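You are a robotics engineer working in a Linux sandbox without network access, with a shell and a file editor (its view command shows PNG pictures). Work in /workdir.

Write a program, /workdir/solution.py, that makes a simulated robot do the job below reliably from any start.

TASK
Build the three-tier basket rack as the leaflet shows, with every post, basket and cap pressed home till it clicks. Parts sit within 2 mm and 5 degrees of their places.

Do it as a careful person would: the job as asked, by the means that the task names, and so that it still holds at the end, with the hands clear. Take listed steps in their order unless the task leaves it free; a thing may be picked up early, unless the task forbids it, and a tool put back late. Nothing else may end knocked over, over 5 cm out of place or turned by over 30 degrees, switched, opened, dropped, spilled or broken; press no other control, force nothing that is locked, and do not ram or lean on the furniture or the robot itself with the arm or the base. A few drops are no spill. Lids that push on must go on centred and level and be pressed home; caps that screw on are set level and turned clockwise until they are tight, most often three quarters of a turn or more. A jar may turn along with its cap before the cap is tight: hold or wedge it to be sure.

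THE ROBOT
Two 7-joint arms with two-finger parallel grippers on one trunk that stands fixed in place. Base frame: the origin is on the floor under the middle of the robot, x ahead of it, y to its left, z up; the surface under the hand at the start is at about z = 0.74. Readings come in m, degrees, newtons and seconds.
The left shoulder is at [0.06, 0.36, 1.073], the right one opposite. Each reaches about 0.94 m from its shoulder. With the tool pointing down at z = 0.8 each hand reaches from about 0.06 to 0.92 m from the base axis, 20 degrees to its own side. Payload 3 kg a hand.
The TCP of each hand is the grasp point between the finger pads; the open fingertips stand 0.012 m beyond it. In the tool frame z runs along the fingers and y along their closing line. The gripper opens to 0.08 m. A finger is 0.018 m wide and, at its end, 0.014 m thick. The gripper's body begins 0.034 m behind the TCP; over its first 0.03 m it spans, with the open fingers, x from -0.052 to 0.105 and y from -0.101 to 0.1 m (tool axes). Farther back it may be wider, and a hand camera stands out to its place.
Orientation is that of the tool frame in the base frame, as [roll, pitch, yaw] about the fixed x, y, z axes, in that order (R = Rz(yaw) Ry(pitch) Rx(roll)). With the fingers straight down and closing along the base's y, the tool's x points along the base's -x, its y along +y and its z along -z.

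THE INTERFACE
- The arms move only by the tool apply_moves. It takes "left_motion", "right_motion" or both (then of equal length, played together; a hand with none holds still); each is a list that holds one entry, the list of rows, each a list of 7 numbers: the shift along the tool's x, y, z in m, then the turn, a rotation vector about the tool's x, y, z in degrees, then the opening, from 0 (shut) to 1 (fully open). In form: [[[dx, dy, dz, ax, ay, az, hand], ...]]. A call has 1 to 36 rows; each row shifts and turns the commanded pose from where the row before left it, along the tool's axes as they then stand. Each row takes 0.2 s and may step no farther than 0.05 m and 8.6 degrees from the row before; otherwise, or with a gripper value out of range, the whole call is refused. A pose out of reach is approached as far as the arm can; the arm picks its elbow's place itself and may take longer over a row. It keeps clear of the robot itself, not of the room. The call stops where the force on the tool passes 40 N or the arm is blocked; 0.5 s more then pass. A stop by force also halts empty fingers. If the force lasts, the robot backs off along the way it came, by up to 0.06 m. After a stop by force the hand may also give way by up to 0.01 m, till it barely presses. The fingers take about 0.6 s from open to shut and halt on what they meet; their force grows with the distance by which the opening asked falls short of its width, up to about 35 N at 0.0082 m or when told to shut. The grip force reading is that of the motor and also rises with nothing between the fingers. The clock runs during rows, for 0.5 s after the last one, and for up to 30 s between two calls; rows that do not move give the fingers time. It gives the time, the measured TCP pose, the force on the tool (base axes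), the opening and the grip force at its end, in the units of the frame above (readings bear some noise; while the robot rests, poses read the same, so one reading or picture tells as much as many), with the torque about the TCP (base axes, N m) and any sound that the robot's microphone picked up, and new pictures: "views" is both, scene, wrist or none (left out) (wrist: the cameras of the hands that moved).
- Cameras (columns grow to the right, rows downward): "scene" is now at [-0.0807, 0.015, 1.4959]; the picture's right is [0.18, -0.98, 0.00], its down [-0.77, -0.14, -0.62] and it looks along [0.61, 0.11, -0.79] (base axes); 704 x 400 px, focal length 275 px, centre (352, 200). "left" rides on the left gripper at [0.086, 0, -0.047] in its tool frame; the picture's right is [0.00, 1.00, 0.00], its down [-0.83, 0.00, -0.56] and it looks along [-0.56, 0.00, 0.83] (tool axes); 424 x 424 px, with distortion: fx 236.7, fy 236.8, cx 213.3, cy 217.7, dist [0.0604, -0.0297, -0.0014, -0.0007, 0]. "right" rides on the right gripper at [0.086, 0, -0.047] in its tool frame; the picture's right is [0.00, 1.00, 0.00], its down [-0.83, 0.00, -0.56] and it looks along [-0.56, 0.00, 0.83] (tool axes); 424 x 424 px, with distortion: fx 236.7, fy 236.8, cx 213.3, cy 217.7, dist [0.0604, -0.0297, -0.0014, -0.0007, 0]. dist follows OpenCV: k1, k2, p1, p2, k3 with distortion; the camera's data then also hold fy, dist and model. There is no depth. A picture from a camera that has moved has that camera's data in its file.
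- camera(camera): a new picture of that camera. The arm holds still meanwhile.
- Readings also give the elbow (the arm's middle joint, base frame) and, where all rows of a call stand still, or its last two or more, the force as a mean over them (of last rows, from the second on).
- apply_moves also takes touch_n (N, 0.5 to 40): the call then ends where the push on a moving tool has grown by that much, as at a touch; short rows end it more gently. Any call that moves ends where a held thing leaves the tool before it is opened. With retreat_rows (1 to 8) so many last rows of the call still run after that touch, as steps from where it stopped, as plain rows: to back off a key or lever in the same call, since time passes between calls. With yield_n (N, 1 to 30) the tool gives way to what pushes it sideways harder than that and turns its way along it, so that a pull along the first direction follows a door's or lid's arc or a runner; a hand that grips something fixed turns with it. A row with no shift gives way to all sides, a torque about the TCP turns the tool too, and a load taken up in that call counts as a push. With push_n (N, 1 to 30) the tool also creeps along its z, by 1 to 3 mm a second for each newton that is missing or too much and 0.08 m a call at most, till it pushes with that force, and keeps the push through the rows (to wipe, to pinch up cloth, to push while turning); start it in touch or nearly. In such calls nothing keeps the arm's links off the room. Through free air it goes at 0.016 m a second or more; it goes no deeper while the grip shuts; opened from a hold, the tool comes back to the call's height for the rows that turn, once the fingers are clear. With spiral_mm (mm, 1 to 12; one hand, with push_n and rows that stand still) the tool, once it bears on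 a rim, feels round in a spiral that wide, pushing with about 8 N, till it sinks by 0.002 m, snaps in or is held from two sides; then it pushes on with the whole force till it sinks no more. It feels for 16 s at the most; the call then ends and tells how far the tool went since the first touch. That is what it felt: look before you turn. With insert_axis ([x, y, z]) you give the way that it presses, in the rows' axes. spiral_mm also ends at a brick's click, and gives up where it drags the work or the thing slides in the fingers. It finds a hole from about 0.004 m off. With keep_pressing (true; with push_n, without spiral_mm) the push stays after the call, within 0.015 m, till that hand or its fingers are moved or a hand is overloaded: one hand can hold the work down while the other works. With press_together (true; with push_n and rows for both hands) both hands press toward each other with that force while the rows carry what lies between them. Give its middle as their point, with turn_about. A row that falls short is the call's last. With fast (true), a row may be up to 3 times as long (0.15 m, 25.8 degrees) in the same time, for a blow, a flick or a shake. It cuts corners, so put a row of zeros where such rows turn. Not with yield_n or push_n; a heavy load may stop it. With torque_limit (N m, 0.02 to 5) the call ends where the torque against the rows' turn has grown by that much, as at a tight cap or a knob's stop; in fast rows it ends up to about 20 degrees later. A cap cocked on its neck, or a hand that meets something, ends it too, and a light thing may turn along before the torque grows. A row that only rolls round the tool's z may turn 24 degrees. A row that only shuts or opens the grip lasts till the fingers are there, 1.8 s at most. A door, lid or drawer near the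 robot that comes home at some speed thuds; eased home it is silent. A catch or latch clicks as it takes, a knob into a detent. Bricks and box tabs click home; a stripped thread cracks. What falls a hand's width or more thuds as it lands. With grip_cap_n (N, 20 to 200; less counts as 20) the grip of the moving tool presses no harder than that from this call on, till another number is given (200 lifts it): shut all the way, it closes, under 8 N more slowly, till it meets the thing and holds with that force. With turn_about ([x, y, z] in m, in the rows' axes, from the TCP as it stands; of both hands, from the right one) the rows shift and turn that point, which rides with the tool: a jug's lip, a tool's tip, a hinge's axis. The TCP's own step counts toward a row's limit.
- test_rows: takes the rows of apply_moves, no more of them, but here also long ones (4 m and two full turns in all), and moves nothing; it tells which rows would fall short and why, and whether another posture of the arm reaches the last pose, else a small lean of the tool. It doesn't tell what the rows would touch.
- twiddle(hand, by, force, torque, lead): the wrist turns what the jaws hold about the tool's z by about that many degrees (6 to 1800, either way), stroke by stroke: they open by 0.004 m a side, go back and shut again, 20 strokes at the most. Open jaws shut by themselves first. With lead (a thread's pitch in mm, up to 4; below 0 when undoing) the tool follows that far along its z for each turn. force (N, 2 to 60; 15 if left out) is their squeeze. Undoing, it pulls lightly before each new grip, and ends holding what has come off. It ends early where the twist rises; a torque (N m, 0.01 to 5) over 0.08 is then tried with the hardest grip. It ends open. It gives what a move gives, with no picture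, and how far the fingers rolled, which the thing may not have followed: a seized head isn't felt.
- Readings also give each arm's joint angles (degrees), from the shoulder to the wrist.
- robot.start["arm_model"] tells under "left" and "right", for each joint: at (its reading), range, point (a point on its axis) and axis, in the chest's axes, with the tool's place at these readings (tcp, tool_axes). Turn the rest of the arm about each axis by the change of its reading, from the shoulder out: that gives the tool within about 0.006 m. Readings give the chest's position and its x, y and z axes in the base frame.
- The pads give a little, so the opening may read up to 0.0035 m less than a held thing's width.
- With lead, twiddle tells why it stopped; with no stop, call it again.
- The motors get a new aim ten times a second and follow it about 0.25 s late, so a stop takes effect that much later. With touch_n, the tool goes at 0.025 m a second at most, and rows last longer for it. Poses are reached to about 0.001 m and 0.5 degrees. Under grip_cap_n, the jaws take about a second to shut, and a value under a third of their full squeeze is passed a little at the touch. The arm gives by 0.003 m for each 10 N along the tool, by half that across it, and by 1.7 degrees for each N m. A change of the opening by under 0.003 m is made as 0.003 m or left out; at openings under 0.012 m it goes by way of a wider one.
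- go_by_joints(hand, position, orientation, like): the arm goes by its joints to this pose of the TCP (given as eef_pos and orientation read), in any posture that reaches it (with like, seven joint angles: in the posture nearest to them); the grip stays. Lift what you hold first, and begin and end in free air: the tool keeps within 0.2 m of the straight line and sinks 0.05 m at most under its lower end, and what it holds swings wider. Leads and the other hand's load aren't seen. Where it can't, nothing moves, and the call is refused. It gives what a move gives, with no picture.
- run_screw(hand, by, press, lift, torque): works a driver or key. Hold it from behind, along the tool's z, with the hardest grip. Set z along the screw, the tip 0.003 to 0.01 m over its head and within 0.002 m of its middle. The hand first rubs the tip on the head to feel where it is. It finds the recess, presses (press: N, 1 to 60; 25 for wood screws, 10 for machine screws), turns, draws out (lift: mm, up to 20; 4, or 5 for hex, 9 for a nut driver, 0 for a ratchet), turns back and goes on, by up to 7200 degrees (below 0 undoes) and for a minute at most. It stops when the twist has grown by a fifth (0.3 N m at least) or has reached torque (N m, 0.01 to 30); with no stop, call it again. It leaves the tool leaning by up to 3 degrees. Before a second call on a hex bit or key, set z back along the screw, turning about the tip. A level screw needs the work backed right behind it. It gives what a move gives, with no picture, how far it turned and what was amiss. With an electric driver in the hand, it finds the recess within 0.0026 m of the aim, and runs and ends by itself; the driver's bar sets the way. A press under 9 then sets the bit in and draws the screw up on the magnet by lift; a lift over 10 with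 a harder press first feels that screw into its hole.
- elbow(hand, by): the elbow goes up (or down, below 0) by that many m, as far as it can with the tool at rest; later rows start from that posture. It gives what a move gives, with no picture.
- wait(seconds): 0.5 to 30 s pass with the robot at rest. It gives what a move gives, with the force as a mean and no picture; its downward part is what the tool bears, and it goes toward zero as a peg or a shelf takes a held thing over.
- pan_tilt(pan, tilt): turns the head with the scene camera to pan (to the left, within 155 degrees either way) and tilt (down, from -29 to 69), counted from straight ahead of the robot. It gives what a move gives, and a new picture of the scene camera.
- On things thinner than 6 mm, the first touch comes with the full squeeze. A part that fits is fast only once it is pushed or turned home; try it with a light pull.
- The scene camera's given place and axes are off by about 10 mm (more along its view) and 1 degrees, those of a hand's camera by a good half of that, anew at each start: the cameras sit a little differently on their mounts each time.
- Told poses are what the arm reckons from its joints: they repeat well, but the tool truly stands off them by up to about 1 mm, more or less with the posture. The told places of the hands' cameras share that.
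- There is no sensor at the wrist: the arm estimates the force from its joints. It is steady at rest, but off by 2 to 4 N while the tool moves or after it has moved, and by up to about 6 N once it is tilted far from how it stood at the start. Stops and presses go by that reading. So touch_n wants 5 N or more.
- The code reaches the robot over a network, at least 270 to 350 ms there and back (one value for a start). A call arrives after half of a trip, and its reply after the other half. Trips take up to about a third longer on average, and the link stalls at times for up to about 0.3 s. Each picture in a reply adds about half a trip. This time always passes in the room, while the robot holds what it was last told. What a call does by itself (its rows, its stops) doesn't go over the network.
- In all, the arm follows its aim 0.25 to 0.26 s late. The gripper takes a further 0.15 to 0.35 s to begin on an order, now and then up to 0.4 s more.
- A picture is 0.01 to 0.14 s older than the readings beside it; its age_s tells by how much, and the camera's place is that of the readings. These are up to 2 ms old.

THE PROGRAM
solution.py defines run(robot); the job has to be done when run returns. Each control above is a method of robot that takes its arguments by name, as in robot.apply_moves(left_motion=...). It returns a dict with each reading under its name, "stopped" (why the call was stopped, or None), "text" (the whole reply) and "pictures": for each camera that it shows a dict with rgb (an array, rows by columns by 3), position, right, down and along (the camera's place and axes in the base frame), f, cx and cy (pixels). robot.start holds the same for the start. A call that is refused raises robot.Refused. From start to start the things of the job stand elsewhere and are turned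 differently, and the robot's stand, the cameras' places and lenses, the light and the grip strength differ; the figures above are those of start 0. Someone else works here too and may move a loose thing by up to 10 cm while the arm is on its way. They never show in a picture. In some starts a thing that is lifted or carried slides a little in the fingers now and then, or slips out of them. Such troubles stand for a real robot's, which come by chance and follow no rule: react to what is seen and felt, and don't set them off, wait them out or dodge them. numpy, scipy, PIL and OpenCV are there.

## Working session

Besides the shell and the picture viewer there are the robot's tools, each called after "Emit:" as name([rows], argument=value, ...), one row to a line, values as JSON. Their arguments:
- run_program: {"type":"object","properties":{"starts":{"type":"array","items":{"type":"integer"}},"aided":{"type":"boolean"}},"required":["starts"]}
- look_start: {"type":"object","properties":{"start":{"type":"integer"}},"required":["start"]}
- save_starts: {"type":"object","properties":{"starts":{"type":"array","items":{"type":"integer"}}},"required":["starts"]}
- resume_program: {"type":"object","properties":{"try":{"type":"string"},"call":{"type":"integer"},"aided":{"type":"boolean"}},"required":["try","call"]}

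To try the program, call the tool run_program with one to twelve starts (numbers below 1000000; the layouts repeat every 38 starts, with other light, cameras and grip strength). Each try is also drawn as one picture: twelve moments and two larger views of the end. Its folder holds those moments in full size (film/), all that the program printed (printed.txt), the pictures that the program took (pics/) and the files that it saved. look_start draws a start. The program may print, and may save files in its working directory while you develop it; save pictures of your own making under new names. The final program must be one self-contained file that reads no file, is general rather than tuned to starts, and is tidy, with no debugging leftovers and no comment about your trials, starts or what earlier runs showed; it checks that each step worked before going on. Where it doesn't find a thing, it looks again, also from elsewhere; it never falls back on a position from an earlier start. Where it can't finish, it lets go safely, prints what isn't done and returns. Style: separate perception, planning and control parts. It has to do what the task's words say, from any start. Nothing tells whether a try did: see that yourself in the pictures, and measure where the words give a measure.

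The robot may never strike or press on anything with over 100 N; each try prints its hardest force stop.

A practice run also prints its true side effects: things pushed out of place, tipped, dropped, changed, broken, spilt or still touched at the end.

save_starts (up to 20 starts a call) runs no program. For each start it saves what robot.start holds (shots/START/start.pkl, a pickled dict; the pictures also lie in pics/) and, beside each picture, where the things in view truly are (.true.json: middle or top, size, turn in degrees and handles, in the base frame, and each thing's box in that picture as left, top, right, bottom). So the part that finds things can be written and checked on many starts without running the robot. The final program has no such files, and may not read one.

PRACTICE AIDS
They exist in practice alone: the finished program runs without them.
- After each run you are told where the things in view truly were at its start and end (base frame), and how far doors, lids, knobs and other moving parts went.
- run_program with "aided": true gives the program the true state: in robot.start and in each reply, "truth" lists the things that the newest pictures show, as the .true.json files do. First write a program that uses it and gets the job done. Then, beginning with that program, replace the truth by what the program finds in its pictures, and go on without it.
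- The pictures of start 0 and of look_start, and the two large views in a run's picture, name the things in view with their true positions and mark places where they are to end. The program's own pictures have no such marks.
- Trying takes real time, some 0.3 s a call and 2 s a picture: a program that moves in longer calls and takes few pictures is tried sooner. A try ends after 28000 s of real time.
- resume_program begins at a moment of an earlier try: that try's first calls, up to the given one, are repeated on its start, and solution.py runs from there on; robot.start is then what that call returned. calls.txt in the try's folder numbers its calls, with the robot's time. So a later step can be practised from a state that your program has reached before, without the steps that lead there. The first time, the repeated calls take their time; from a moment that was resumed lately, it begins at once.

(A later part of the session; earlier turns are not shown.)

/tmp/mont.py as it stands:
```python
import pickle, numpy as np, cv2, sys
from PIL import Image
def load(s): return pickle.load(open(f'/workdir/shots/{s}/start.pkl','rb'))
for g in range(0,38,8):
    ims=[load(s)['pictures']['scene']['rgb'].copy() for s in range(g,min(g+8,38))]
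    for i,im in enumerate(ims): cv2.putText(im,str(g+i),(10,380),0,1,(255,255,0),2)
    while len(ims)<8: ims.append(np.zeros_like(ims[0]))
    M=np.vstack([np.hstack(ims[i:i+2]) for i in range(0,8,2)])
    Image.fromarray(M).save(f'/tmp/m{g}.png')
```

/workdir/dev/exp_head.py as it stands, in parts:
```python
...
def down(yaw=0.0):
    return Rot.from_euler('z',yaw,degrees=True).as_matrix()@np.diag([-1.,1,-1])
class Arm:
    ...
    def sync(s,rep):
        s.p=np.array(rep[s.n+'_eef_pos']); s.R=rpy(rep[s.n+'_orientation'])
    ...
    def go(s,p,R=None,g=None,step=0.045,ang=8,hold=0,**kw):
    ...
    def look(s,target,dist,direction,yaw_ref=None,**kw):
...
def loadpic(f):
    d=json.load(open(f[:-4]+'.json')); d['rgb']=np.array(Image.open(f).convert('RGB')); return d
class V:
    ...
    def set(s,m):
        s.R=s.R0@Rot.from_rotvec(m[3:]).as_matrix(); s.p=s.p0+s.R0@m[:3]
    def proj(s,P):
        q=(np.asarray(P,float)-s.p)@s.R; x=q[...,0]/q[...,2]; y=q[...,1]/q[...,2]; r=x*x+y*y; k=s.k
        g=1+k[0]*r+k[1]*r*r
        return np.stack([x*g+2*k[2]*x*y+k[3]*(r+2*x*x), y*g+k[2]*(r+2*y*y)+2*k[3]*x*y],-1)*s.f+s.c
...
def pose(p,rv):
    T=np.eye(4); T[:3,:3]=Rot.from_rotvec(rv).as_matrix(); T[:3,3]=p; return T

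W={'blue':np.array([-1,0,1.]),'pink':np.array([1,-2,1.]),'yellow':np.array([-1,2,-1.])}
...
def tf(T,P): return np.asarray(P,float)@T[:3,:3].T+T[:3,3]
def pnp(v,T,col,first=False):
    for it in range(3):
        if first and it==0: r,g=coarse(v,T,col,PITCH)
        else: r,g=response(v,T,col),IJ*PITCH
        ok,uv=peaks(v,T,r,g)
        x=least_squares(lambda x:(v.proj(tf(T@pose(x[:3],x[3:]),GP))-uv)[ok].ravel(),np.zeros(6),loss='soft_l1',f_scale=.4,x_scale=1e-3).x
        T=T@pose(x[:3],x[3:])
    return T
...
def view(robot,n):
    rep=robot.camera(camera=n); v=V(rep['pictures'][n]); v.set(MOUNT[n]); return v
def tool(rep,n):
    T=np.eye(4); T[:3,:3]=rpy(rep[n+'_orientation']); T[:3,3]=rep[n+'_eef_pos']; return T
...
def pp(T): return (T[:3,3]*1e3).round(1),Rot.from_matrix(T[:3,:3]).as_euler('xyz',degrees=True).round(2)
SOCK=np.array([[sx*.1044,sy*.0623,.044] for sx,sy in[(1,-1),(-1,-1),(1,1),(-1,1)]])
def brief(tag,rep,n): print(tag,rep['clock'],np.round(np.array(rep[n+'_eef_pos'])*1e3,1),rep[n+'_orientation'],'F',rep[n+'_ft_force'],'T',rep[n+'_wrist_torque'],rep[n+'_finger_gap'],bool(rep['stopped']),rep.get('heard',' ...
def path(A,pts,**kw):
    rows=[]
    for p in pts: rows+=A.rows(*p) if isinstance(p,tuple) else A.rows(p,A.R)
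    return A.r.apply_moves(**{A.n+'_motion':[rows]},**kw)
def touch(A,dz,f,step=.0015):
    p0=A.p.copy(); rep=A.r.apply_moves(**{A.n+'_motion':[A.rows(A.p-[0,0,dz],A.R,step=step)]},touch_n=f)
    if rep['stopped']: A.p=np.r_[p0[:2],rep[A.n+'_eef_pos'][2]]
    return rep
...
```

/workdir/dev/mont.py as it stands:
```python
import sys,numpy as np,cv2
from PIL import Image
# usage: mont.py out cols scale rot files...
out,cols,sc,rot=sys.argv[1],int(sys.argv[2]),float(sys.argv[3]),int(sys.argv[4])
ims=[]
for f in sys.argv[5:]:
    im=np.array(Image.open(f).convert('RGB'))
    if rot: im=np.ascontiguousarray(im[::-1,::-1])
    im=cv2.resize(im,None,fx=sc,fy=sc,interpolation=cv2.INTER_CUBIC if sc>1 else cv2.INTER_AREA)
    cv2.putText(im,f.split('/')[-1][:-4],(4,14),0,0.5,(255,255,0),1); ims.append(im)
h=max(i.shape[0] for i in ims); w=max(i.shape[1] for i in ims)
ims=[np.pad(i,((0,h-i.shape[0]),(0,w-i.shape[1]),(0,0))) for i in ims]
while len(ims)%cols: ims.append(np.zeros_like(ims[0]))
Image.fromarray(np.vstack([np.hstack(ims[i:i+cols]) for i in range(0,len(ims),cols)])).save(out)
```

Emit:
run_program(starts=[0], aided=true)

```text
start 0: the program ran to its end; ended at 132 s after 68 calls; force stops 0; side effects: rack middle is still touched; picture: runs/011_start0/film.png
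truly, at the start (base frame, m): footed blue basket middle [0.523, 0.118, 0.767], turned 6.0 degrees; white basket divider middle [0.436, 0.405, 0.774], turned -90.0 degrees; white basket divider middle [0.447, -0.202, 0.774], turned -91.0 degrees; pink basket middle [0.614, 0.348, 0.772], turned 96.0 degrees; yellow basket middle [0.666, -0.257, 0.772], turned 142.0 degrees; grey post middle [0.494, 0.495, 0.793], turned 90.0 degrees; grey post middle [0.494, 0.435, 0.793], turned 90.0 degrees; grey post middle [0.494, 0.375, 0.793], turned 90.0 degrees; grey post middle [0.494, 0.315, 0.793], turned 90.0 degrees; grey post middle [0.507, -0.114, 0.793], turned 89.0 degrees; grey post middle [0.505, -0.174, 0.793], turned 89.0 degrees; grey post middle [0.504, -0.234, 0.793], turned 89.0 degrees; grey post middle [0.503, -0.294, 0.793], turned 89.0 degrees; grey dome cap middle [0.465, 0.575, 0.752], turned -82.0 degrees; grey dome cap middle [0.385, 0.494, 0.752], turned -176.0 degrees; grey dome cap middle [0.389, -0.022, 0.752], turned -16.0 degrees
truly, at the end (base frame, m): footed blue basket middle [0.527, 0.116, 0.767], turned 7.0 degrees; white basket divider middle [0.435, 0.405, 0.774], turned -90.0 degrees; white basket divider middle [0.447, -0.202, 0.774], turned -91.0 degrees; pink basket middle [0.618, 0.347, 0.93], turned 96.0 degrees; yellow basket middle [0.666, -0.257, 0.772], turned 142.0 degrees; grey post middle [0.416, 0.165, 0.826], turned 90.0 degrees; grey post middle [0.622, 0.191, 0.826], turned 90.0 degrees; grey post middle [0.431, 0.042, 0.826], turned 90.0 degrees; grey post middle [0.638, 0.068, 0.826], turned 90.0 degrees; grey post middle [0.507, -0.114, 0.793], turned 89.0 degrees; grey post middle [0.505, -0.174, 0.793],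 turned 89.0 degrees; grey post middle [0.504, -0.234, 0.793], turned 89.0 degrees; grey post middle [0.503, -0.294, 0.793], turned 89.0 degrees; grey dome cap middle [0.465, 0.575, 0.752], turned -82.0 degrees; grey dome cap middle [0.385, 0.494, 0.752], turned -176.0 degrees; grey dome cap middle [0.389, -0.022, 0.752], turned -16.0 degrees
(array([522.9, 116.9, 749.5]), array([0.  , 0.  , 6.75]))
touch 14.4 [635.9  66.5 869.8] [-180.0, 0.0, 180.0] F [0.7, 1.2, -0.2] T [-0.16, 0.0, -0.03] 0.0162 True 
dither 21.6 [635.4  67.3 869. ] [-180.0, 0.1, 180.0] F [1.4, 0.7, 1.5] T [0.01, 0.01, -0.1] 0.0162 False 
touch 24.6 [635.3  67.6 859.4] [-180.0, 0.0, 180.0] F [0.1, 1.2, 1.2] T [-0.07, 0.01, 0.08] 0.0162 True 
press 27.5 [635.9  66.8 858. ] [-179.9, 0.3, 180.0] F [0.8, 1.7, 2.3] T [-0.24, -0.16, 0.01] 0.0162 True snap
(array([525. , 117.7, 750.1]), array([0.  , 0.  , 6.87]))
touch 47.7 [428.3  44.9 868.8] [-179.9, 0.1, 180.0] F [1.5, 0.4, 1.3] T [-0.03, 0.03, 0.09] 0.0162 True 
dither 55.0 [429.1  44.  868.8] [-179.8, 0.2, 179.9] F [-0.6, 0.3, 5.9] T [-0.17, -0.17, -0.06] 0.0162 False 
touch 56.5 [428.6  44.2 868.8] [180.0, 0.1, 180.0] F [0.2, 2.1, 0.9] T [-0.16, -0.18, 0.09] 0.0162 True 
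(array([525.6, 117. , 749.9]), array([0.  , 0.  , 7.14]))
touch 63.2 [430.   42.2 858.4] [-179.9, 0.1, 180.0] F [-0.1, 1.0, 2.0] T [-0.15, 0.01, 0.02] 0.0162 True 
press 65.6 [429.8  42.1 857.3] [180.0, 0.3, 179.9] F [1.4, 0.2, 2.4] T [-0.21, 0.04, -0.03] 0.0162 True snap
(array([526.8, 115.6, 749.4]), array([0.  , 0.  , 7.15]))
touch 86.7 [621.1 190.5 858.8] [-180.0, 0.0, 179.9] F [-1.8, 3.4, 7.2] T [-0.27, -0.05, -0.02] 0.0162 False 
press 89.4 [623.6 190.7 857.8] [-179.8, 0.6, 179.9] F [-1.1, 2.0, 1.0] T [-0.22, -0.23, 0.05] 0.0162 True snap
(array([527.7, 117.3, 750.1]), array([0.  , 0.  , 7.23]))
touch 109.3 [418.7 165.3 856.7] [-179.8, 0.5, 179.8] F [1.1, 1.6, 3.0] T [-0.09, 0.05, 0.02] 0.0162 True 
press 111.5 [418.9 165.1 855.2] [-179.8, 0.8, 179.7] F [-0.4, 2.5, 4.8] T [-0.18, -0.21, 0.02] 0.0162 True snap
(array([527.4, 116.4, 749.5]), array([0.  , 0.  , 7.41]))
pink (array([613.7, 347.3, 750.5]), array([9.000e-02, 3.000e-02, 9.595e+01]))
grip 129.0 [685.6 354.1 794.2] [179.7, 0.3, 96.3] F [-0.6, 1.7, 0.5] T [-0.07, 0.03, 0.05] 0.0141 False 
pink held (array([619. , 346.8, 909. ]), array([-1.73,  0.19, 96.69])) cmd [0.6815840496748071, 0.3543705899425037, 0.9528826439098251] [[-0.11320321376790693, 0.9935718556765875, 0.0], [0.9935718556765875, 0.11320321376790693, 0.0], [0.0, 0.0, -1.0]]
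```

```bash
cd /workdir; D=$(ls -d runs/* | tail -1); cat $D/printed.txt | head -14; tail -2 $D/calls.txt
```

```text
(array([522.9, 116.9, 749.5]), array([0.  , 0.  , 6.75]))
touch 14.4 [635.9  66.5 869.8] [-180.0, 0.0, 180.0] F [0.7, 1.2, -0.2] T [-0.16, 0.0, -0.03] 0.0162 True 
dither 21.6 [635.4  67.3 869. ] [-180.0, 0.1, 180.0] F [1.4, 0.7, 1.5] T [0.01, 0.01, -0.1] 0.0162 False 
touch 24.6 [635.3  67.6 859.4] [-180.0, 0.0, 180.0] F [0.1, 1.2, 1.2] T [-0.07, 0.01, 0.08] 0.0162 True 
press 27.5 [635.9  66.8 858. ] [-179.9, 0.3, 180.0] F [0.8, 1.7, 2.3] T [-0.24, -0.16, 0.01] 0.0162 True snap
(array([525. , 117.7, 750.1]), array([0.  , 0.  , 6.87]))
touch 47.7 [428.3  44.9 868.8] [-179.9, 0.1, 180.0] F [1.5, 0.4, 1.3] T [-0.03, 0.03, 0.09] 0.0162 True 
dither 55.0 [429.1  44.  868.8] [-179.8, 0.2, 179.9] F [-0.6, 0.3, 5.9] T [-0.17, -0.17, -0.06] 0.0162 False 
touch 56.5 [428.6  44.2 868.8] [180.0, 0.1, 180.0] F [0.2, 2.1, 0.9] T [-0.16, -0.18, 0.09] 0.0162 True 
(array([525.6, 117. , 749.9]), array([0.  , 0.  , 7.14]))
touch 63.2 [430.   42.2 858.4] [-179.9, 0.1, 180.0] F [-0.1, 1.0, 2.0] T [-0.15, 0.01, 0.02] 0.0162 True 
press 65.6 [429.8  42.1 857.3] [180.0, 0.3, 179.9] F [1.4, 0.2, 2.4] T [-0.21, 0.04, -0.03] 0.0162 True snap
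(array([526.8, 115.6, 749.4]), array([0.  , 0.  , 7.15]))
touch 86.7 [621.1 190.5 858.8] [-180.0, 0.0, 179.9] F [-1.8, 3.4, 7.2] T [-0.27, -0.05, -0.02] 0.0162 False 
67 131.1 s apply_moves
68 131.5 s camera
```

```bash
cd /workdir
cat dev/exp_head.py > solution.py; cat >> solution.py <<'EOF'
def run(robot):
    L=Arm(robot,'left'); L.g=0
    T=pose([.5274,.1164,.7495],[0,0,np.radians(7.41)])
    P=pose([.619,.3468,.909],Rot.from_euler('xyz',[-1.73,.19,96.69],degrees=True).as_rotvec())
    H=np.linalg.inv(tool(robot.start,'left'))@P
    def aim(G): W=G@np.linalg.inv(H); return W[:3,3],W[:3,:3]
    def goal(dz,off=[0,0,0],yaw=0): return pose(np.array(off)+[0,0,dz],[0,0,0])@T@pose([0,0,0],[0,0,np.radians(yaw)])
    # look at the lower basket from beside
    L.go(*aim(goal(.15,[0,.11,0])),hold=2,views='wrist')
    rep=L.go(*aim(goal(.108)),hold=2)
    v=view(robot,'left'); P=pnp(v,tool(rep,'left')@H,'pink',True); print('held',pp(P)); H=np.linalg.inv(tool(rep,'left'))@P
    for off,yaw in [([0,0,0],0),([.0012,0,0],0),([-.0012,0,0],0),([0,.0012,0],0),([0,-.0012,0],0),([0,0,0],0)]:
        rep=L.go(*aim(goal(.102,off,yaw)),hold=2); print('hover',off,pp(np.linalg.inv(T)@tool(rep,'left')@H))
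        rep=touch(L,.02,6); brief('touch',rep,'left'); print('    ',rep['stopped'],pp(np.linalg.inv(T)@tool(rep,'left')@H))
        v=view(robot,'left'); P=pnp(v,tool(rep,'left')@H,'pink',True); print('     seen',pp(np.linalg.inv(T)@P))
        L.go(L.p+[0,0,.012])
EOF
```

```text
(no output)
```

Emit:
resume_program(try="011_start0", call=67, aided=true)

```text
start 0: the program ran to its end; ended at 173 s after 27 calls; force stops 0; side effects: rack middle is still touched; picture: runs/012_start0/film.png
truly, at the start (base frame, m): footed blue basket middle [0.523, 0.118, 0.767], turned 6.0 degrees; white basket divider middle [0.436, 0.405, 0.774], turned -90.0 degrees; white basket divider middle [0.447, -0.202, 0.774], turned -91.0 degrees; pink basket middle [0.614, 0.348, 0.772], turned 96.0 degrees; yellow basket middle [0.666, -0.257, 0.772], turned 142.0 degrees; grey post middle [0.494, 0.495, 0.793], turned 90.0 degrees; grey post middle [0.494, 0.435, 0.793], turned 90.0 degrees; grey post middle [0.494, 0.375, 0.793], turned 90.0 degrees; grey post middle [0.494, 0.315, 0.793], turned 90.0 degrees; grey post middle [0.507, -0.114, 0.793], turned 89.0 degrees; grey post middle [0.505, -0.174, 0.793], turned 89.0 degrees; grey post middle [0.504, -0.234, 0.793], turned 89.0 degrees; grey post middle [0.503, -0.294, 0.793], turned 89.0 degrees; grey dome cap middle [0.465, 0.575, 0.752], turned -82.0 degrees; grey dome cap middle [0.385, 0.494, 0.752], turned -176.0 degrees; grey dome cap middle [0.389, -0.022, 0.752], turned -16.0 degrees
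truly, at the end (base frame, m): footed blue basket middle [0.529, 0.117, 0.767], turned 7.0 degrees; white basket divider middle [0.435, 0.405, 0.774], turned -90.0 degrees; white basket divider middle [0.447, -0.202, 0.774], turned -91.0 degrees; pink basket middle [0.529, 0.117, 0.871], turned 7.0 degrees; yellow basket middle [0.666, -0.257, 0.772], turned 142.0 degrees; grey post middle [0.418, 0.166, 0.826], turned 90.0 degrees; grey post middle [0.433, 0.043, 0.826], turned 90.0 degrees; grey post middle [0.64, 0.068, 0.826], turned 90.0 degrees; grey post middle [0.507, -0.114, 0.793], turned 89.0 degrees; grey post middle [0.505, -0.174, 0.793], turned 89.0 degrees; grey post middle [0.504, -0.234, 0.793], turned 89.0 degrees; grey post middle [0.503, -0.294, 0.793], turned 89.0 degrees; grey dome cap middle [0.465, 0.575, 0.752], turned -82.0 degrees; grey dome cap middle [0.385, 0.494, 0.752], turned -176.0 degrees; grey dome cap middle [0.389, -0.022, 0.752], turned -16.0 degrees; grey dome cap middle [0.393, -0.186, 0.752], turned -84.0 degrees
 array([ 0.14,  0.16, -0.06]))
     seen (array([ 0.5, -0.3, 89.5]), array([ 0.11,  0.13, -0.15]))
hover [0.0012, 0, 0] (array([1.500e+00, 1.000e-01, 1.014e+02]), array([ 0.04,  0.06, -0.05]))
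touch 146.8 [538.1  49.7 891.5] [-178.8, 2.5, 7.1] F [0.9, 1.3, 2.7] T [-0.09, 0.1, 0.01] 0.0139 True 
     stopped in row 5 (left hand): the force on the tool changed by as much as was asked; the commanded pose now lies on the row's line, as far along as the tool got (array([ 1.4,  0. , 98.5]), array([ 0.14,  0.26, -0.06]))
     seen (array([ 2.1, -0.6, 98.6]), array([-0.02,  0.1 , -0.16]))
hover [-0.0012, 0, 0] (array([ -0.8,   0.4, 102.2]), array([ 0.04,  0.06, -0.05]))
touch 153.4 [535.8  50.  882.9] [-178.7, 2.3, 7.1] F [-0.5, 0.6, 3.5] T [0.04, -0.03, 0.08] 0.0139 True 
     stopped in row 12 (left hand): the force on the tool changed by as much as was asked; the commanded pose now lies on the row's line, as far along as the tool got (array([-0.7,  0.7, 90. ]), array([ 0.24,  0.06, -0.06]))
     seen (array([-0.2,  0.3, 89.7]), array([ 0.01,  0.08, -0.19]))
hover [0, 0.0012, 0] (array([  1. ,   1.7, 102.1]), array([ 0.04,  0.06, -0.05]))
touch 158.3 [537.2  51.3 891.5] [-178.5, 2.3, 7.1] F [0.6, 0.1, 1.6] T [-0.06, 0.25, 0.06] 0.0139 True 
     stopped in row 6 (left hand): the force on the tool changed by as much as was asked; the commanded pose now lies on the row's line, as far along as the tool got (array([ 0.9,  1.9, 98.9]), array([ 0.44,  0.06, -0.07]))
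     seen (array([ 1.3,  1.4, 98.4]), array([-0.05,  0.13, -0.14]))
hover [0, -0.0012, 0] (array([  0.2,  -0.3, 102.1]), array([-0.16,  0.06, -0.05]))
touch 164.6 [537.8  49.5 883.1] [-178.5, 2.3, 7.2] F [-0.2, 0.5, 2.8] T [0.09, -0.09, -0.06] 0.0139 True 
     stopped in row 11 (left hand): the force on the tool changed by as much as was asked; the commanded pose now lies on the row's line, as far along as the tool got (array([ 1.1,  0.1, 90.5]), array([0.44, 0.06, 0.03]))
     seen (array([ 1.8, -0.9, 89.6]), array([-0.05,  0.12, -0.12]))
hover [0, 0, 0] (array([  1.4,   0.5, 101.7]), array([-0.06,  0.06, -0.05]))
touch 170.8 [537.8  50.8 883.2] [-178.5, 2.3, 7.1] F [0.5, -0.7, 2.9] T [0.33, 0.03, 0.02] 0.0139 True 
     stopped in row 11 (left hand): the force on the tool changed by as much as was asked; the commanded pose now lies on the row's line, as far along as the tool got (array([ 1.4,  1.4, 90.6]), array([ 0.44,  0.06, -0.07]))
     seen (array([ 1.9,  0.7, 89.6]), array([-0.08,  0.07, -0.13]))
```

```bash
cd /workdir; tail -4 runs/012_start0/calls.txt; cat dev/exp_head.py > solution.py; cat >> solution.py <<'EOF'
def run(robot):
    L=Arm(robot,'left'); L.g=0
    T=pose([.529,.117,.7495+.089],[0,0,np.radians(7.2)])
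    L.go(L.p,g=.4); rep=L.go(L.p+[0,0,.06],hold=2); L.sync(rep)
    L.go([.50,.118,1.0],down(7),g=1,hold=2); T=pnp(view(robot,'left'),T,'pink',True); print(pp(T))
    for k in [0,3,1,2]:
        s=tf(T,SOCK[k])
        rep=L.go(s+[0,0,.03],down(7),g=0,hold=2); L.sync(rep); L.go(s+[0,0,.016])
        for f in [6,12,20,30]:
            rep=touch(L,.03,f); brief('press%d %d'%(k,f),rep,'left')
            if rep.get('heard'): break
        rep=L.go(L.p+[0,0,.04],hold=2); L.sync(rep)
        L.go([.50,.118,1.0],down(7),g=1,hold=2); T=pnp(view(robot,'left'),T,'pink',True); print(pp(T))
EOF
```

```text
91 167.6 s apply_moves
92 170.8 s apply_moves
93 171.2 s camera
94 172.5 s apply_moves
```

Emit:
resume_program(try="012_start0", call=92, aided=true)

```text
start 0: the program ran to its end; ended at 249 s after 40 calls; force stops 0; side effects: none; picture: runs/013_start0/film.png
truly, at the start (base frame, m): footed blue basket middle [0.523, 0.118, 0.767], turned 6.0 degrees; white basket divider middle [0.436, 0.405, 0.774], turned -90.0 degrees; white basket divider middle [0.447, -0.202, 0.774], turned -91.0 degrees; pink basket middle [0.614, 0.348, 0.772], turned 96.0 degrees; yellow basket middle [0.666, -0.257, 0.772], turned 142.0 degrees; grey post middle [0.494, 0.495, 0.793], turned 90.0 degrees; grey post middle [0.494, 0.435, 0.793], turned 90.0 degrees; grey post middle [0.494, 0.375, 0.793], turned 90.0 degrees; grey post middle [0.494, 0.315, 0.793], turned 90.0 degrees; grey post middle [0.507, -0.114, 0.793], turned 89.0 degrees; grey post middle [0.505, -0.174, 0.793], turned 89.0 degrees; grey post middle [0.504, -0.234, 0.793], turned 89.0 degrees; grey post middle [0.503, -0.294, 0.793], turned 89.0 degrees; grey dome cap middle [0.465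, 0.575, 0.752], turned -82.0 degrees; grey dome cap middle [0.385, 0.494, 0.752], turned -176.0 degrees; grey dome cap middle [0.389, -0.022, 0.752], turned -16.0 degrees
truly, at the end (base frame, m): footed blue basket middle [0.527, 0.119, 0.767], turned 7.0 degrees; white basket divider middle [0.435, 0.405, 0.774], turned -90.0 degrees; white basket divider middle [0.447, -0.202, 0.774], turned -91.0 degrees; pink basket middle [0.527, 0.118, 0.86], turned 7.0 degrees; yellow basket middle [0.666, -0.257, 0.772], turned 142.0 degrees; grey post middle [0.417, 0.168, 0.826], turned 90.0 degrees; grey post middle [0.623, 0.193, 0.826], turned 90.0 degrees; grey post middle [0.431, 0.045, 0.826], turned 90.0 degrees; grey post middle [0.638, 0.069, 0.826], turned 90.0 degrees; grey post middle [0.507, -0.114, 0.793], turned 89.0 degrees; grey post middle [0.505, -0.174, 0.793], turned 89.0 degrees; grey post middle [0.504, -0.234, 0.793], turned 89.0 degrees; grey post middle [0.503, -0.294, 0.793], turned 89.0 degrees; grey dome cap middle [0.465, 0.575, 0.752], turned -82.0 degrees; grey dome cap middle [0.385, 0.494, 0.752], turned -176.0 degrees; grey dome cap middle [0.389, -0.022, 0.752], turned -16.0 degrees
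(array([528.8, 117.1, 840.2]), array([-0.07,  0.51,  7.29]))
press0 6 185.8 [640.3  68.  894.8] [179.8, -0.1, -172.9] F [-0.4, 2.1, 2.2] T [-0.03, -0.07, 0.07] 0.0 True 
press0 12 187.9 [640.5  68.1 894.7] [179.8, -0.1, -172.9] F [0.1, 1.5, 1.4] T [0.01, -0.07, 0.06] 0.0 True 
press0 20 190.8 [641.3  68.3 894.4] [179.7, -0.1, -172.9] F [0.4, 1.1, 3.5] T [-0.12, -0.18, 0.02] 0.0 True 
press0 30 194.3 [643.7  68.5 894.2] [179.5, 0.2, -172.9] F [0.4, 0.4, 3.3] T [0.03, -0.13, 0.02] 0.0 True 
(array([526.9, 118.9, 840. ]), array([-0.12,  0.49,  7.28]))
press3 6 203.7 [415.7 167.1 894.7] [180.0, 0.1, -172.9] F [-0.6, 1.0, 1.6] T [-0.07, -0.05, -0.04] 0.0 True 
press3 12 205.4 [416.1 166.7 894.6] [-179.8, 0.4, -172.9] F [-0.9, 1.6, 2.7] T [-0.23, 0.0, -0.02] 0.0 True 
press3 20 207.7 [416.8 167.  894.5] [-179.8, 0.5, -173.0] F [-0.7, 1.5, 4.3] T [-0.26, 0.02, -0.05] 0.0 True 
press3 30 210.4 [417.  166.6 894.5] [-179.7, 0.2, -173.0] F [0.8, 1.4, 6.0] T [-0.14, -0.09, 0.02] 0.0 True 
(array([528.5, 118. , 839.9]), array([-0.07,  0.43,  7.12]))
press1 6 219.5 [433.1  42.8 894.9] [-180.0, 0.0, -172.8] F [-0.7, 1.9, 1.7] T [-0.16, -0.06, 0.13] 0.0 True 
press1 12 221.4 [432.8  42.  894.6] [179.9, 0.2, -172.7] F [-1.4, 2.5, 2.1] T [-0.21, -0.13, 0.01] 0.0 True 
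press1 20 223.8 [433.5  42.4 894.4] [179.7, 0.3, -172.7] F [-1.5, 1.2, 4.2] T [-0.03, -0.29, -0.07] 0.0 True 
press1 30 226.9 [434.   41.9 894.4] [179.8, 0.6, -172.9] F [-1.6, 1.1, 4.9] T [-0.01, -0.21, 0.08] 0.0 True 
(array([529.3, 119.6, 840. ]), array([-0.08,  0.46,  7.12]))
press2 6 236.2 [626.  194.2 894.8] [-179.8, 0.1, -173.2] F [0.7, 0.9, 3.0] T [-0.09, 0.04, 0.07] 0.0 True 
press2 12 238.3 [626.3 194.1 894.7] [-179.8, 0.1, -173.2] F [0.7, 2.1, 2.6] T [-0.19, 0.11, 0.07] 0.0 True 
press2 20 241.1 [626.9 194.1 894.5] [-179.4, 0.3, -173.3] F [0.1, 1.5, 4.2] T [-0.24, 0.03, 0.06] 0.0 True 
press2 30 244.4 [627.2 193.6 894.4] [-179.3, 0.1, -173.0] F [-0.4, 1.2, 3.7] T [-0.25, 0.04, 0.18] 0.0 True 
(array([526.7, 118.5, 840.2]), array([-0.05,  0.49,  7.27]))
```

```bash
cd /workdir; D=$(ls -d runs/* | tail -1); cat $D/printed.txt | head -8; tail -2 $D/calls.txt
```

```text
(array([528.8, 117.1, 840.2]), array([-0.07,  0.51,  7.29]))
press0 6 185.8 [640.3  68.  894.8] [179.8, -0.1, -172.9] F [-0.4, 2.1, 2.2] T [-0.03, -0.07, 0.07] 0.0 True 
press0 12 187.9 [640.5  68.1 894.7] [179.8, -0.1, -172.9] F [0.1, 1.5, 1.4] T [0.01, -0.07, 0.06] 0.0 True 
press0 20 190.8 [641.3  68.3 894.4] [179.7, -0.1, -172.9] F [0.4, 1.1, 3.5] T [-0.12, -0.18, 0.02] 0.0 True 
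press0 30 194.3 [643.7  68.5 894.2] [179.5, 0.2, -172.9] F [0.4, 0.4, 3.3] T [0.03, -0.13, 0.02] 0.0 True 
(array([526.9, 118.9, 840. ]), array([-0.12,  0.49,  7.28]))
press3 6 203.7 [415.7 167.1 894.7] [180.0, 0.1, -172.9] F [-0.6, 1.0, 1.6] T [-0.07, -0.05, -0.04] 0.0 True 
press3 12 205.4 [416.1 166.7 894.6] [-179.8, 0.4, -172.9] F [-0.9, 1.6, 2.7] T [-0.23, 0.0, -0.02] 0.0 True 
131 248.0 s apply_moves
132 248.3 s camera
```

```bash
cd /workdir; cat dev/exp_head.py > solution.py; cat >> solution.py <<'EOF'
def run(robot):
    L=Arm(robot,'left'); L.g=0
    T=pose([.529,.117,.7495+.089],[0,0,np.radians(7.2)])
    L.go(L.p,g=.4); rep=L.go(L.p+[0,0,.06],hold=2); L.sync(rep)
    L.go([.50,.118,1.0],down(7),g=1,hold=2); T=pnp(view(robot,'left'),T,'pink',True); print(pp(T))
    s=T[:3,3]
    rep=L.go(s+[0,0,.1],down(7-90),g=0,hold=2); L.sync(rep); L.go(s+[0,0,.018],views='both')
    for f in [6,10,14,18,22,26,30,36]:
        rep=touch(L,.035,f); brief('press %d'%(f),rep,'left')
        if rep.get('heard'): break
    rep=L.go(L.p+[0,0,.08],hold=2); L.sync(rep)
    L.go([.50,.118,1.0],down(7),g=1,hold=2); T=pnp(view(robot,'left'),T,'pink',True); print(pp(T))
EOF
```

```text
(no output)
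```

Emit:
resume_program(try="012_start0", call=92, aided=true)

```text
start 0: the program ran to its end; ended at 202 s after 14 calls; force stops 0; side effects: none; picture: runs/014_start0/film.png
truly, at the start (base frame, m): footed blue basket middle [0.523, 0.118, 0.767], turned 6.0 degrees; white basket divider middle [0.436, 0.405, 0.774], turned -90.0 degrees; white basket divider middle [0.447, -0.202, 0.774], turned -91.0 degrees; pink basket middle [0.614, 0.348, 0.772], turned 96.0 degrees; yellow basket middle [0.666, -0.257, 0.772], turned 142.0 degrees; grey post middle [0.494, 0.495, 0.793], turned 90.0 degrees; grey post middle [0.494, 0.435, 0.793], turned 90.0 degrees; grey post middle [0.494, 0.375, 0.793], turned 90.0 degrees; grey post middle [0.494, 0.315, 0.793], turned 90.0 degrees; grey post middle [0.507, -0.114, 0.793], turned 89.0 degrees; grey post middle [0.505, -0.174, 0.793], turned 89.0 degrees; grey post middle [0.504, -0.234, 0.793], turned 89.0 degrees; grey post middle [0.503, -0.294, 0.793], turned 89.0 degrees; grey dome cap middle [0.465, 0.575, 0.752], turned -82.0 degrees; grey dome cap middle [0.385, 0.494, 0.752], turned -176.0 degrees; grey dome cap middle [0.389, -0.022, 0.752], turned -16.0 degrees
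truly, at the end (base frame, m): footed blue basket middle [0.53, 0.117, 0.767], turned 7.0 degrees; white basket divider middle [0.435, 0.405, 0.774], turned -90.0 degrees; white basket divider middle [0.447, -0.202, 0.774], turned -91.0 degrees; pink basket middle [0.53, 0.117, 0.859], turned 7.0 degrees; yellow basket middle [0.666, -0.257, 0.772], turned 142.0 degrees; grey post middle [0.419, 0.166, 0.826], turned 90.0 degrees; grey post middle [0.434, 0.043, 0.826], turned 90.0 degrees; grey post middle [0.64, 0.068, 0.826], turned 90.0 degrees; grey post middle [0.507, -0.114, 0.793], turned 89.0 degrees; grey post middle [0.505, -0.174, 0.793], turned 89.0 degrees; grey post middle [0.504, -0.234, 0.793], turned 89.0 degrees; grey post middle [0.503, -0.294, 0.793], turned 89.0 degrees; grey dome cap middle [0.465, 0.575, 0.752], turned -82.0 degrees; grey dome cap middle [0.385, 0.494, 0.752], turned -176.0 degrees; grey dome cap middle [0.389, -0.022, 0.752], turned -16.0 degrees; grey dome cap middle [0.393, -0.186, 0.752], turned -84.0 degrees
(array([528.8, 117.1, 840.1]), array([-0.09,  0.44,  7.29]))
press 6 187.5 [528.5 117.3 852.7] [179.9, -0.1, 97.0] F [-0.5, 2.2, 0.7] T [-0.19, -0.13, 0.0] 0.0 True 
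press 10 189.3 [528.9 117.1 852.7] [179.9, -0.1, 97.0] F [0.1, 2.3, 1.5] T [-0.25, -0.05, -0.06] 0.0 True 
press 14 191.3 [529.4 116.8 852.8] [179.9, -0.1, 97.0] F [0.6, 1.5, 2.3] T [-0.21, 0.03, -0.02] 0.0 True 
press 18 193.5 [529.3 116.6 852.7] [179.6, 0.0, 97.0] F [1.2, 2.2, 4.4] T [-0.18, 0.18, 0.04] 0.0 True 
press 22 196.0 [529.5 116.7 851.8] [179.7, -0.2, 97.0] F [0.9, 1.1, 3.0] T [-0.11, 0.01, 0.03] 0.0 True snap
(array([529.6, 116.6, 839.1]), array([-0.05,  0.52,  7.25]))
```

```bash
cd /workdir
cat dev/exp_head.py > solution.py; cat >> solution.py <<'EOF'
def frame(z,x):
    z=np.array(z,float); z/=np.linalg.norm(z); x=np.array(x,float); x-=z*(x@z); x/=np.linalg.norm(x); return np.column_stack([x,np.cross(z,x),z])
def run(robot):
    L=Arm(robot,'left'); Rr=Arm(robot,'right')
    L.go([.465,.575,.95],down(),g=.5); L.go([.465,.575,.80],hold=2,views='wrist'); L.go([.465,.575,.768],hold=2)
    rep=L.go(L.p,g=0,views='wrist'); brief('grip',rep,'left')
    L.go([.465,.575,.95]); L.go([.5,.2,1.15])
    rep=L.go([.5,.0,1.15],frame([0,-1,0],[0,0,1]),hold=2,views='wrist'); brief('L',rep,'left'); print(rep['left_joint angles'],rep['left_elbow'])
    Rr.go([.5,-.25,1.15]); 
    rep=Rr.go([.5,-.08,1.15],frame([0,1,0],[0,0,1]),g=.5,hold=2,views='wrist'); brief('R',rep,'right'); print(rep['right_joint angles'],rep['right_elbow'])
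    rep=Rr.go([.5,-.0265,1.15],step=.02,hold=2,views='wrist'); brief('R',rep,'right')
    rep=Rr.go(Rr.p,g=0,views='wrist'); brief('Rgrip',rep,'right'); brief('   ',rep,'left')
    rep=L.go(L.p,g=.5); rep=L.go(L.p+[0,.08,0],hold=2,views='wrist'); brief('R',rep,'right')
    robot.camera(camera='right')
    Rr.go([.5,-.06,1.15],down(),hold=2)
    L.look([.5,-.06,1.14],.12,[0,-1,0.0],yaw_ref=[1,0,0],g=1,hold=2)
    Rr.go([.5,-.06,1.15],down(90),hold=2,views='wrist')
    robot.camera(camera='left')
EOF
```

```text
(no output)
```

Emit:
resume_program(try="014_start0", call=105, aided=true)

```text
start 0: the program ran to its end; ended at 247 s after 18 calls; force stops 2, the hardest at 54 N; side effects: rack cap is still touched; picture: runs/015_start0/film.png
truly, at the start (base frame, m): footed blue basket middle [0.523, 0.118, 0.767], turned 6.0 degrees; white basket divider middle [0.436, 0.405, 0.774], turned -90.0 degrees; white basket divider middle [0.447, -0.202, 0.774], turned -91.0 degrees; pink basket middle [0.614, 0.348, 0.772], turned 96.0 degrees; yellow basket middle [0.666, -0.257, 0.772], turned 142.0 degrees; grey post middle [0.494, 0.495, 0.793], turned 90.0 degrees; grey post middle [0.494, 0.435, 0.793], turned 90.0 degrees; grey post middle [0.494, 0.375, 0.793], turned 90.0 degrees; grey post middle [0.494, 0.315, 0.793], turned 90.0 degrees; grey post middle [0.507, -0.114, 0.793], turned 89.0 degrees; grey post middle [0.505, -0.174, 0.793], turned 89.0 degrees; grey post middle [0.504, -0.234, 0.793], turned 89.0 degrees; grey post middle [0.503, -0.294, 0.793], turned 89.0 degrees; grey dome cap middle [0.465, 0.575, 0.752], turned -82.0 degrees; grey dome cap middle [0.385, 0.494, 0.752], turned -176.0 degrees; grey dome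 cap middle [0.389, -0.022, 0.752], turned -16.0 degrees
truly, at the end (base frame, m): footed blue basket middle [0.53, 0.117, 0.767], turned 7.0 degrees; white basket divider middle [0.435, 0.405, 0.774], turned -90.0 degrees; white basket divider middle [0.447, -0.202, 0.774], turned -91.0 degrees; pink basket middle [0.53, 0.117, 0.859], turned 7.0 degrees; yellow basket middle [0.666, -0.257, 0.772], turned 142.0 degrees; grey post middle [0.419, 0.166, 0.826], turned 90.0 degrees; grey post middle [0.625, 0.191, 0.826], turned 90.0 degrees; grey post middle [0.434, 0.043, 0.826], turned 90.0 degrees; grey post middle [0.64, 0.068, 0.826], turned 90.0 degrees; grey post middle [0.507, -0.114, 0.793], turned 89.0 degrees; grey post middle [0.505, -0.174, 0.793], turned 89.0 degrees; grey post middle [0.504, -0.234, 0.793], turned 89.0 degrees; grey post middle [0.503, -0.294, 0.793], turned 89.0 degrees; grey dome cap middle [0.519, -0.073, 1.14], turned 99.0 degrees; grey dome cap middle [0.385, 0.494, 0.752], turned -176.0 degrees; grey dome cap middle [0.389, -0.022, 0.752], turned -16.0 degrees
grip 211.1 [467.  575.6 769.3] [179.8, 0.2, 179.9] F [-0.1, 1.1, 1.6] T [-0.1, -0.17, 0.04] 0.0132 False 
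L 220.2 [ 4.9960e+02 -7.0000e-01  1.1496e+03] [-144.7, -89.5, -125.6] F [3.5, 0.8, -0.3] T [-0.21, 0.2, -0.1] 0.0132 False 
[8.0, -4.5, 14.0, 134.5, 104.9, 74.0, 47.8] [0.112, 0.3332, 1.3941]
R 226.4 [ 499.4  -79.9 1150.2] [91.7, -89.8, 178.2] F [-1.9, -3.4, 3.2] T [-0.23, 0.19, 0.11] 0.04 False 
[12.6, -8.3, -1.4, 139.2, 97.3, 81.4, 48.2] [0.096, -0.3538, 1.398]
R 228.4 [ 500.2  -26.3 1149.7] [97.0, -89.8, 172.9] F [-2.2, -3.9, 2.7] T [-0.18, 0.18, 0.11] 0.04 False 
Rgrip 230.0 [ 499.2  -26.6 1149.6] [95.8, -89.9, 174.1] F [-4.3, -3.8, 3.0] T [-0.19, 0.14, 0.07] 0.0203 False 
    230.0 [ 4.9960e+02 -4.0000e-01  1.1497e+03] [-140.1, -89.5, -130.1] F [4.1, -0.6, 1.5] T [0.14, 0.19, -0.12] 0.0132 False 
R 233.3 [ 499.4  -26.5 1149.5] [96.2, -89.8, 173.7] F [-2.7, -4.0, 2.2] T [-0.11, 0.18, -0.01] 0.0203 False 
STOP stopped in row 14 (right hand): the force on the tool passed its limit at 46 N (the readings are from after the stop) (hand on the other arm); the commanded pose is now the measured one
STOP stopped in row 6 (left hand): the force on the tool passed its limit at 54 N (the readings are from after the stop) (hand on the other arm); the commanded pose is now the measured one
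```

```bash
cd /workdir; D=$(ls -d runs/* | tail -1); ls $D/pics/*.png | xargs -n1 basename | tr '\n' ' '; F=($(ls $D/pics/*.png | grep -v 000_ | tail -12)); python3 dev/mont.py /tmp/a.png 4 1 1 ${F[@]}
```

```text
137_left.png 139_left.png 143_left.png 145_right.png 147_right.png 148_right.png 150_left.png 151_right.png 153_left.png 155_right.png 156_left.png 
```

View /tmp/a.png

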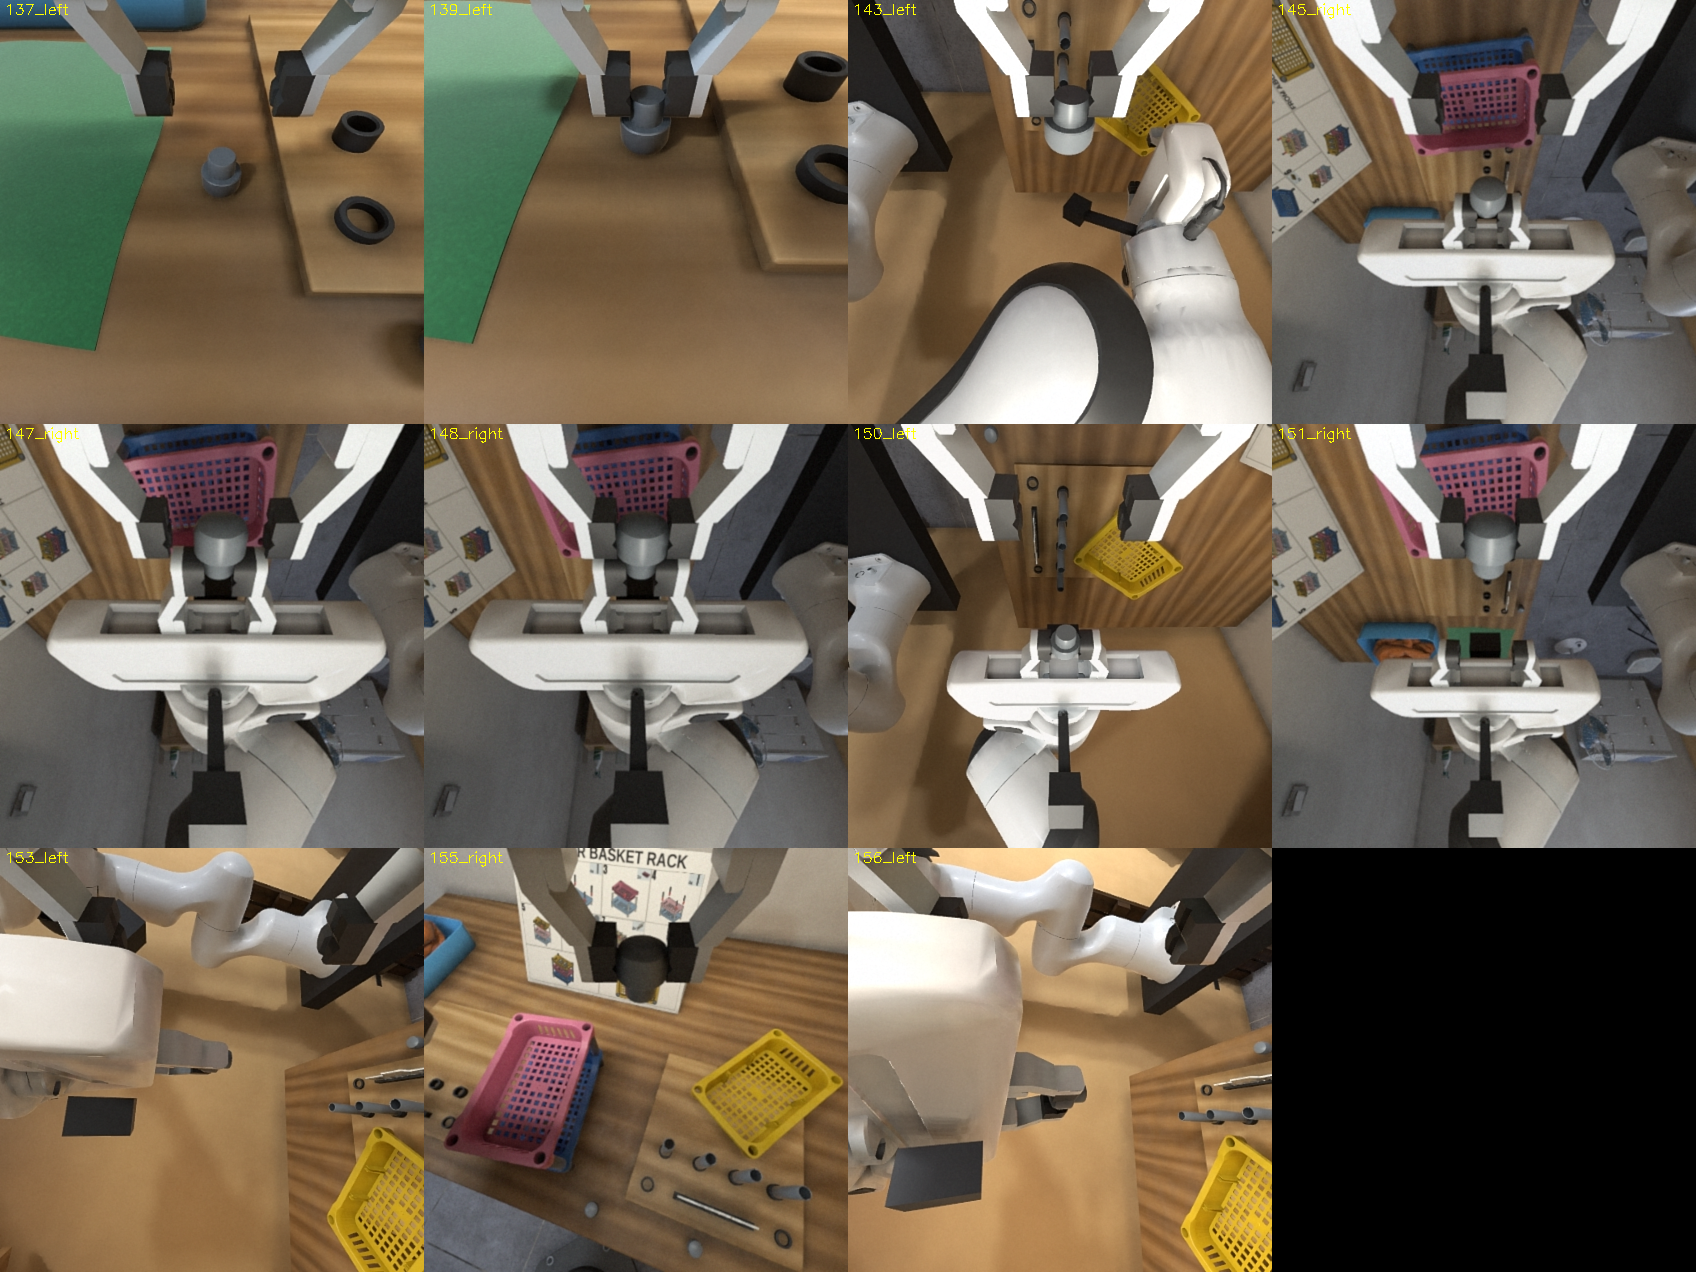

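```bash
cd /workdir
cat > /tmp/t.py <<'EOF'
import sys; sys.path.insert(0,'/workdir/dev')
from grid import *
x=np.load('/tmp/ba0.npy'); M=[x[:6],x[6:12]]
Ct=np.column_stack([[0,1,0],[-0.8261,0,-0.5635],[-0.5635,0,0.8261]])
prof=np.array([(6.9,0),(6.9,10.5),(11,10.5),(11,19),(6,24)])*1e-3
def draw(f,h,p,ax,box=45):
    v=V(loadpic(f)); v.set(M[h]); Rt=v.R0@Ct.T; pt=v.p0-Rt@[.086,0,-.047]
    if callable(p): p,ax=p(pt,Rt)
    ax=np.array(ax,float); e1=np.cross(ax,[.3,.2,.9]); e1/=np.linalg.norm(e1); e2=np.cross(ax,e1)
    c=v.proj(p+ax*.012).astype(int); S=400/(2*box)
    im=cv2.resize(v.rgb[c[1]-box:c[1]+box,c[0]-box:c[0]+box],(400,400),interpolation=cv2.INTER_CUBIC); im=np.clip(im*1.2,0,255).astype(np.uint8); raw=im.copy()
    th=np.linspace(0,2*np.pi,40)[:,None]
    for r,z in prof:
        for q in (v.proj(p+ax*z+r*(np.cos(th)*e1+np.sin(th)*e2))-c+box+.5)*S: cv2.circle(im,(int(q[0]),int(q[1])),1,(255,0,0),-1)
    return np.vstack([raw,im])
D='/workdir/runs/015_start0/pics/'
ims=[draw(D+'139_left.png',0,np.array([.465,.5754,.764]),[0,0,-1]),
 draw(D+'143_left.png',0,lambda p,R:(p+R@[.002,0,.005],R[:,2]),None),
 draw(D+'151_right.png',1,lambda p,R:(p+R@[.002,0,.021],-R[:,2]),None),
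 draw('/workdir/runs/006_start0/pics/003_right.png',1,np.array([.389,-.022,.74]),[0,0,1],35)]
Image.fromarray(np.hstack(ims)).save('/tmp/a.png')
EOF
python3 /tmp/t.py
```

```text
(no output)
```

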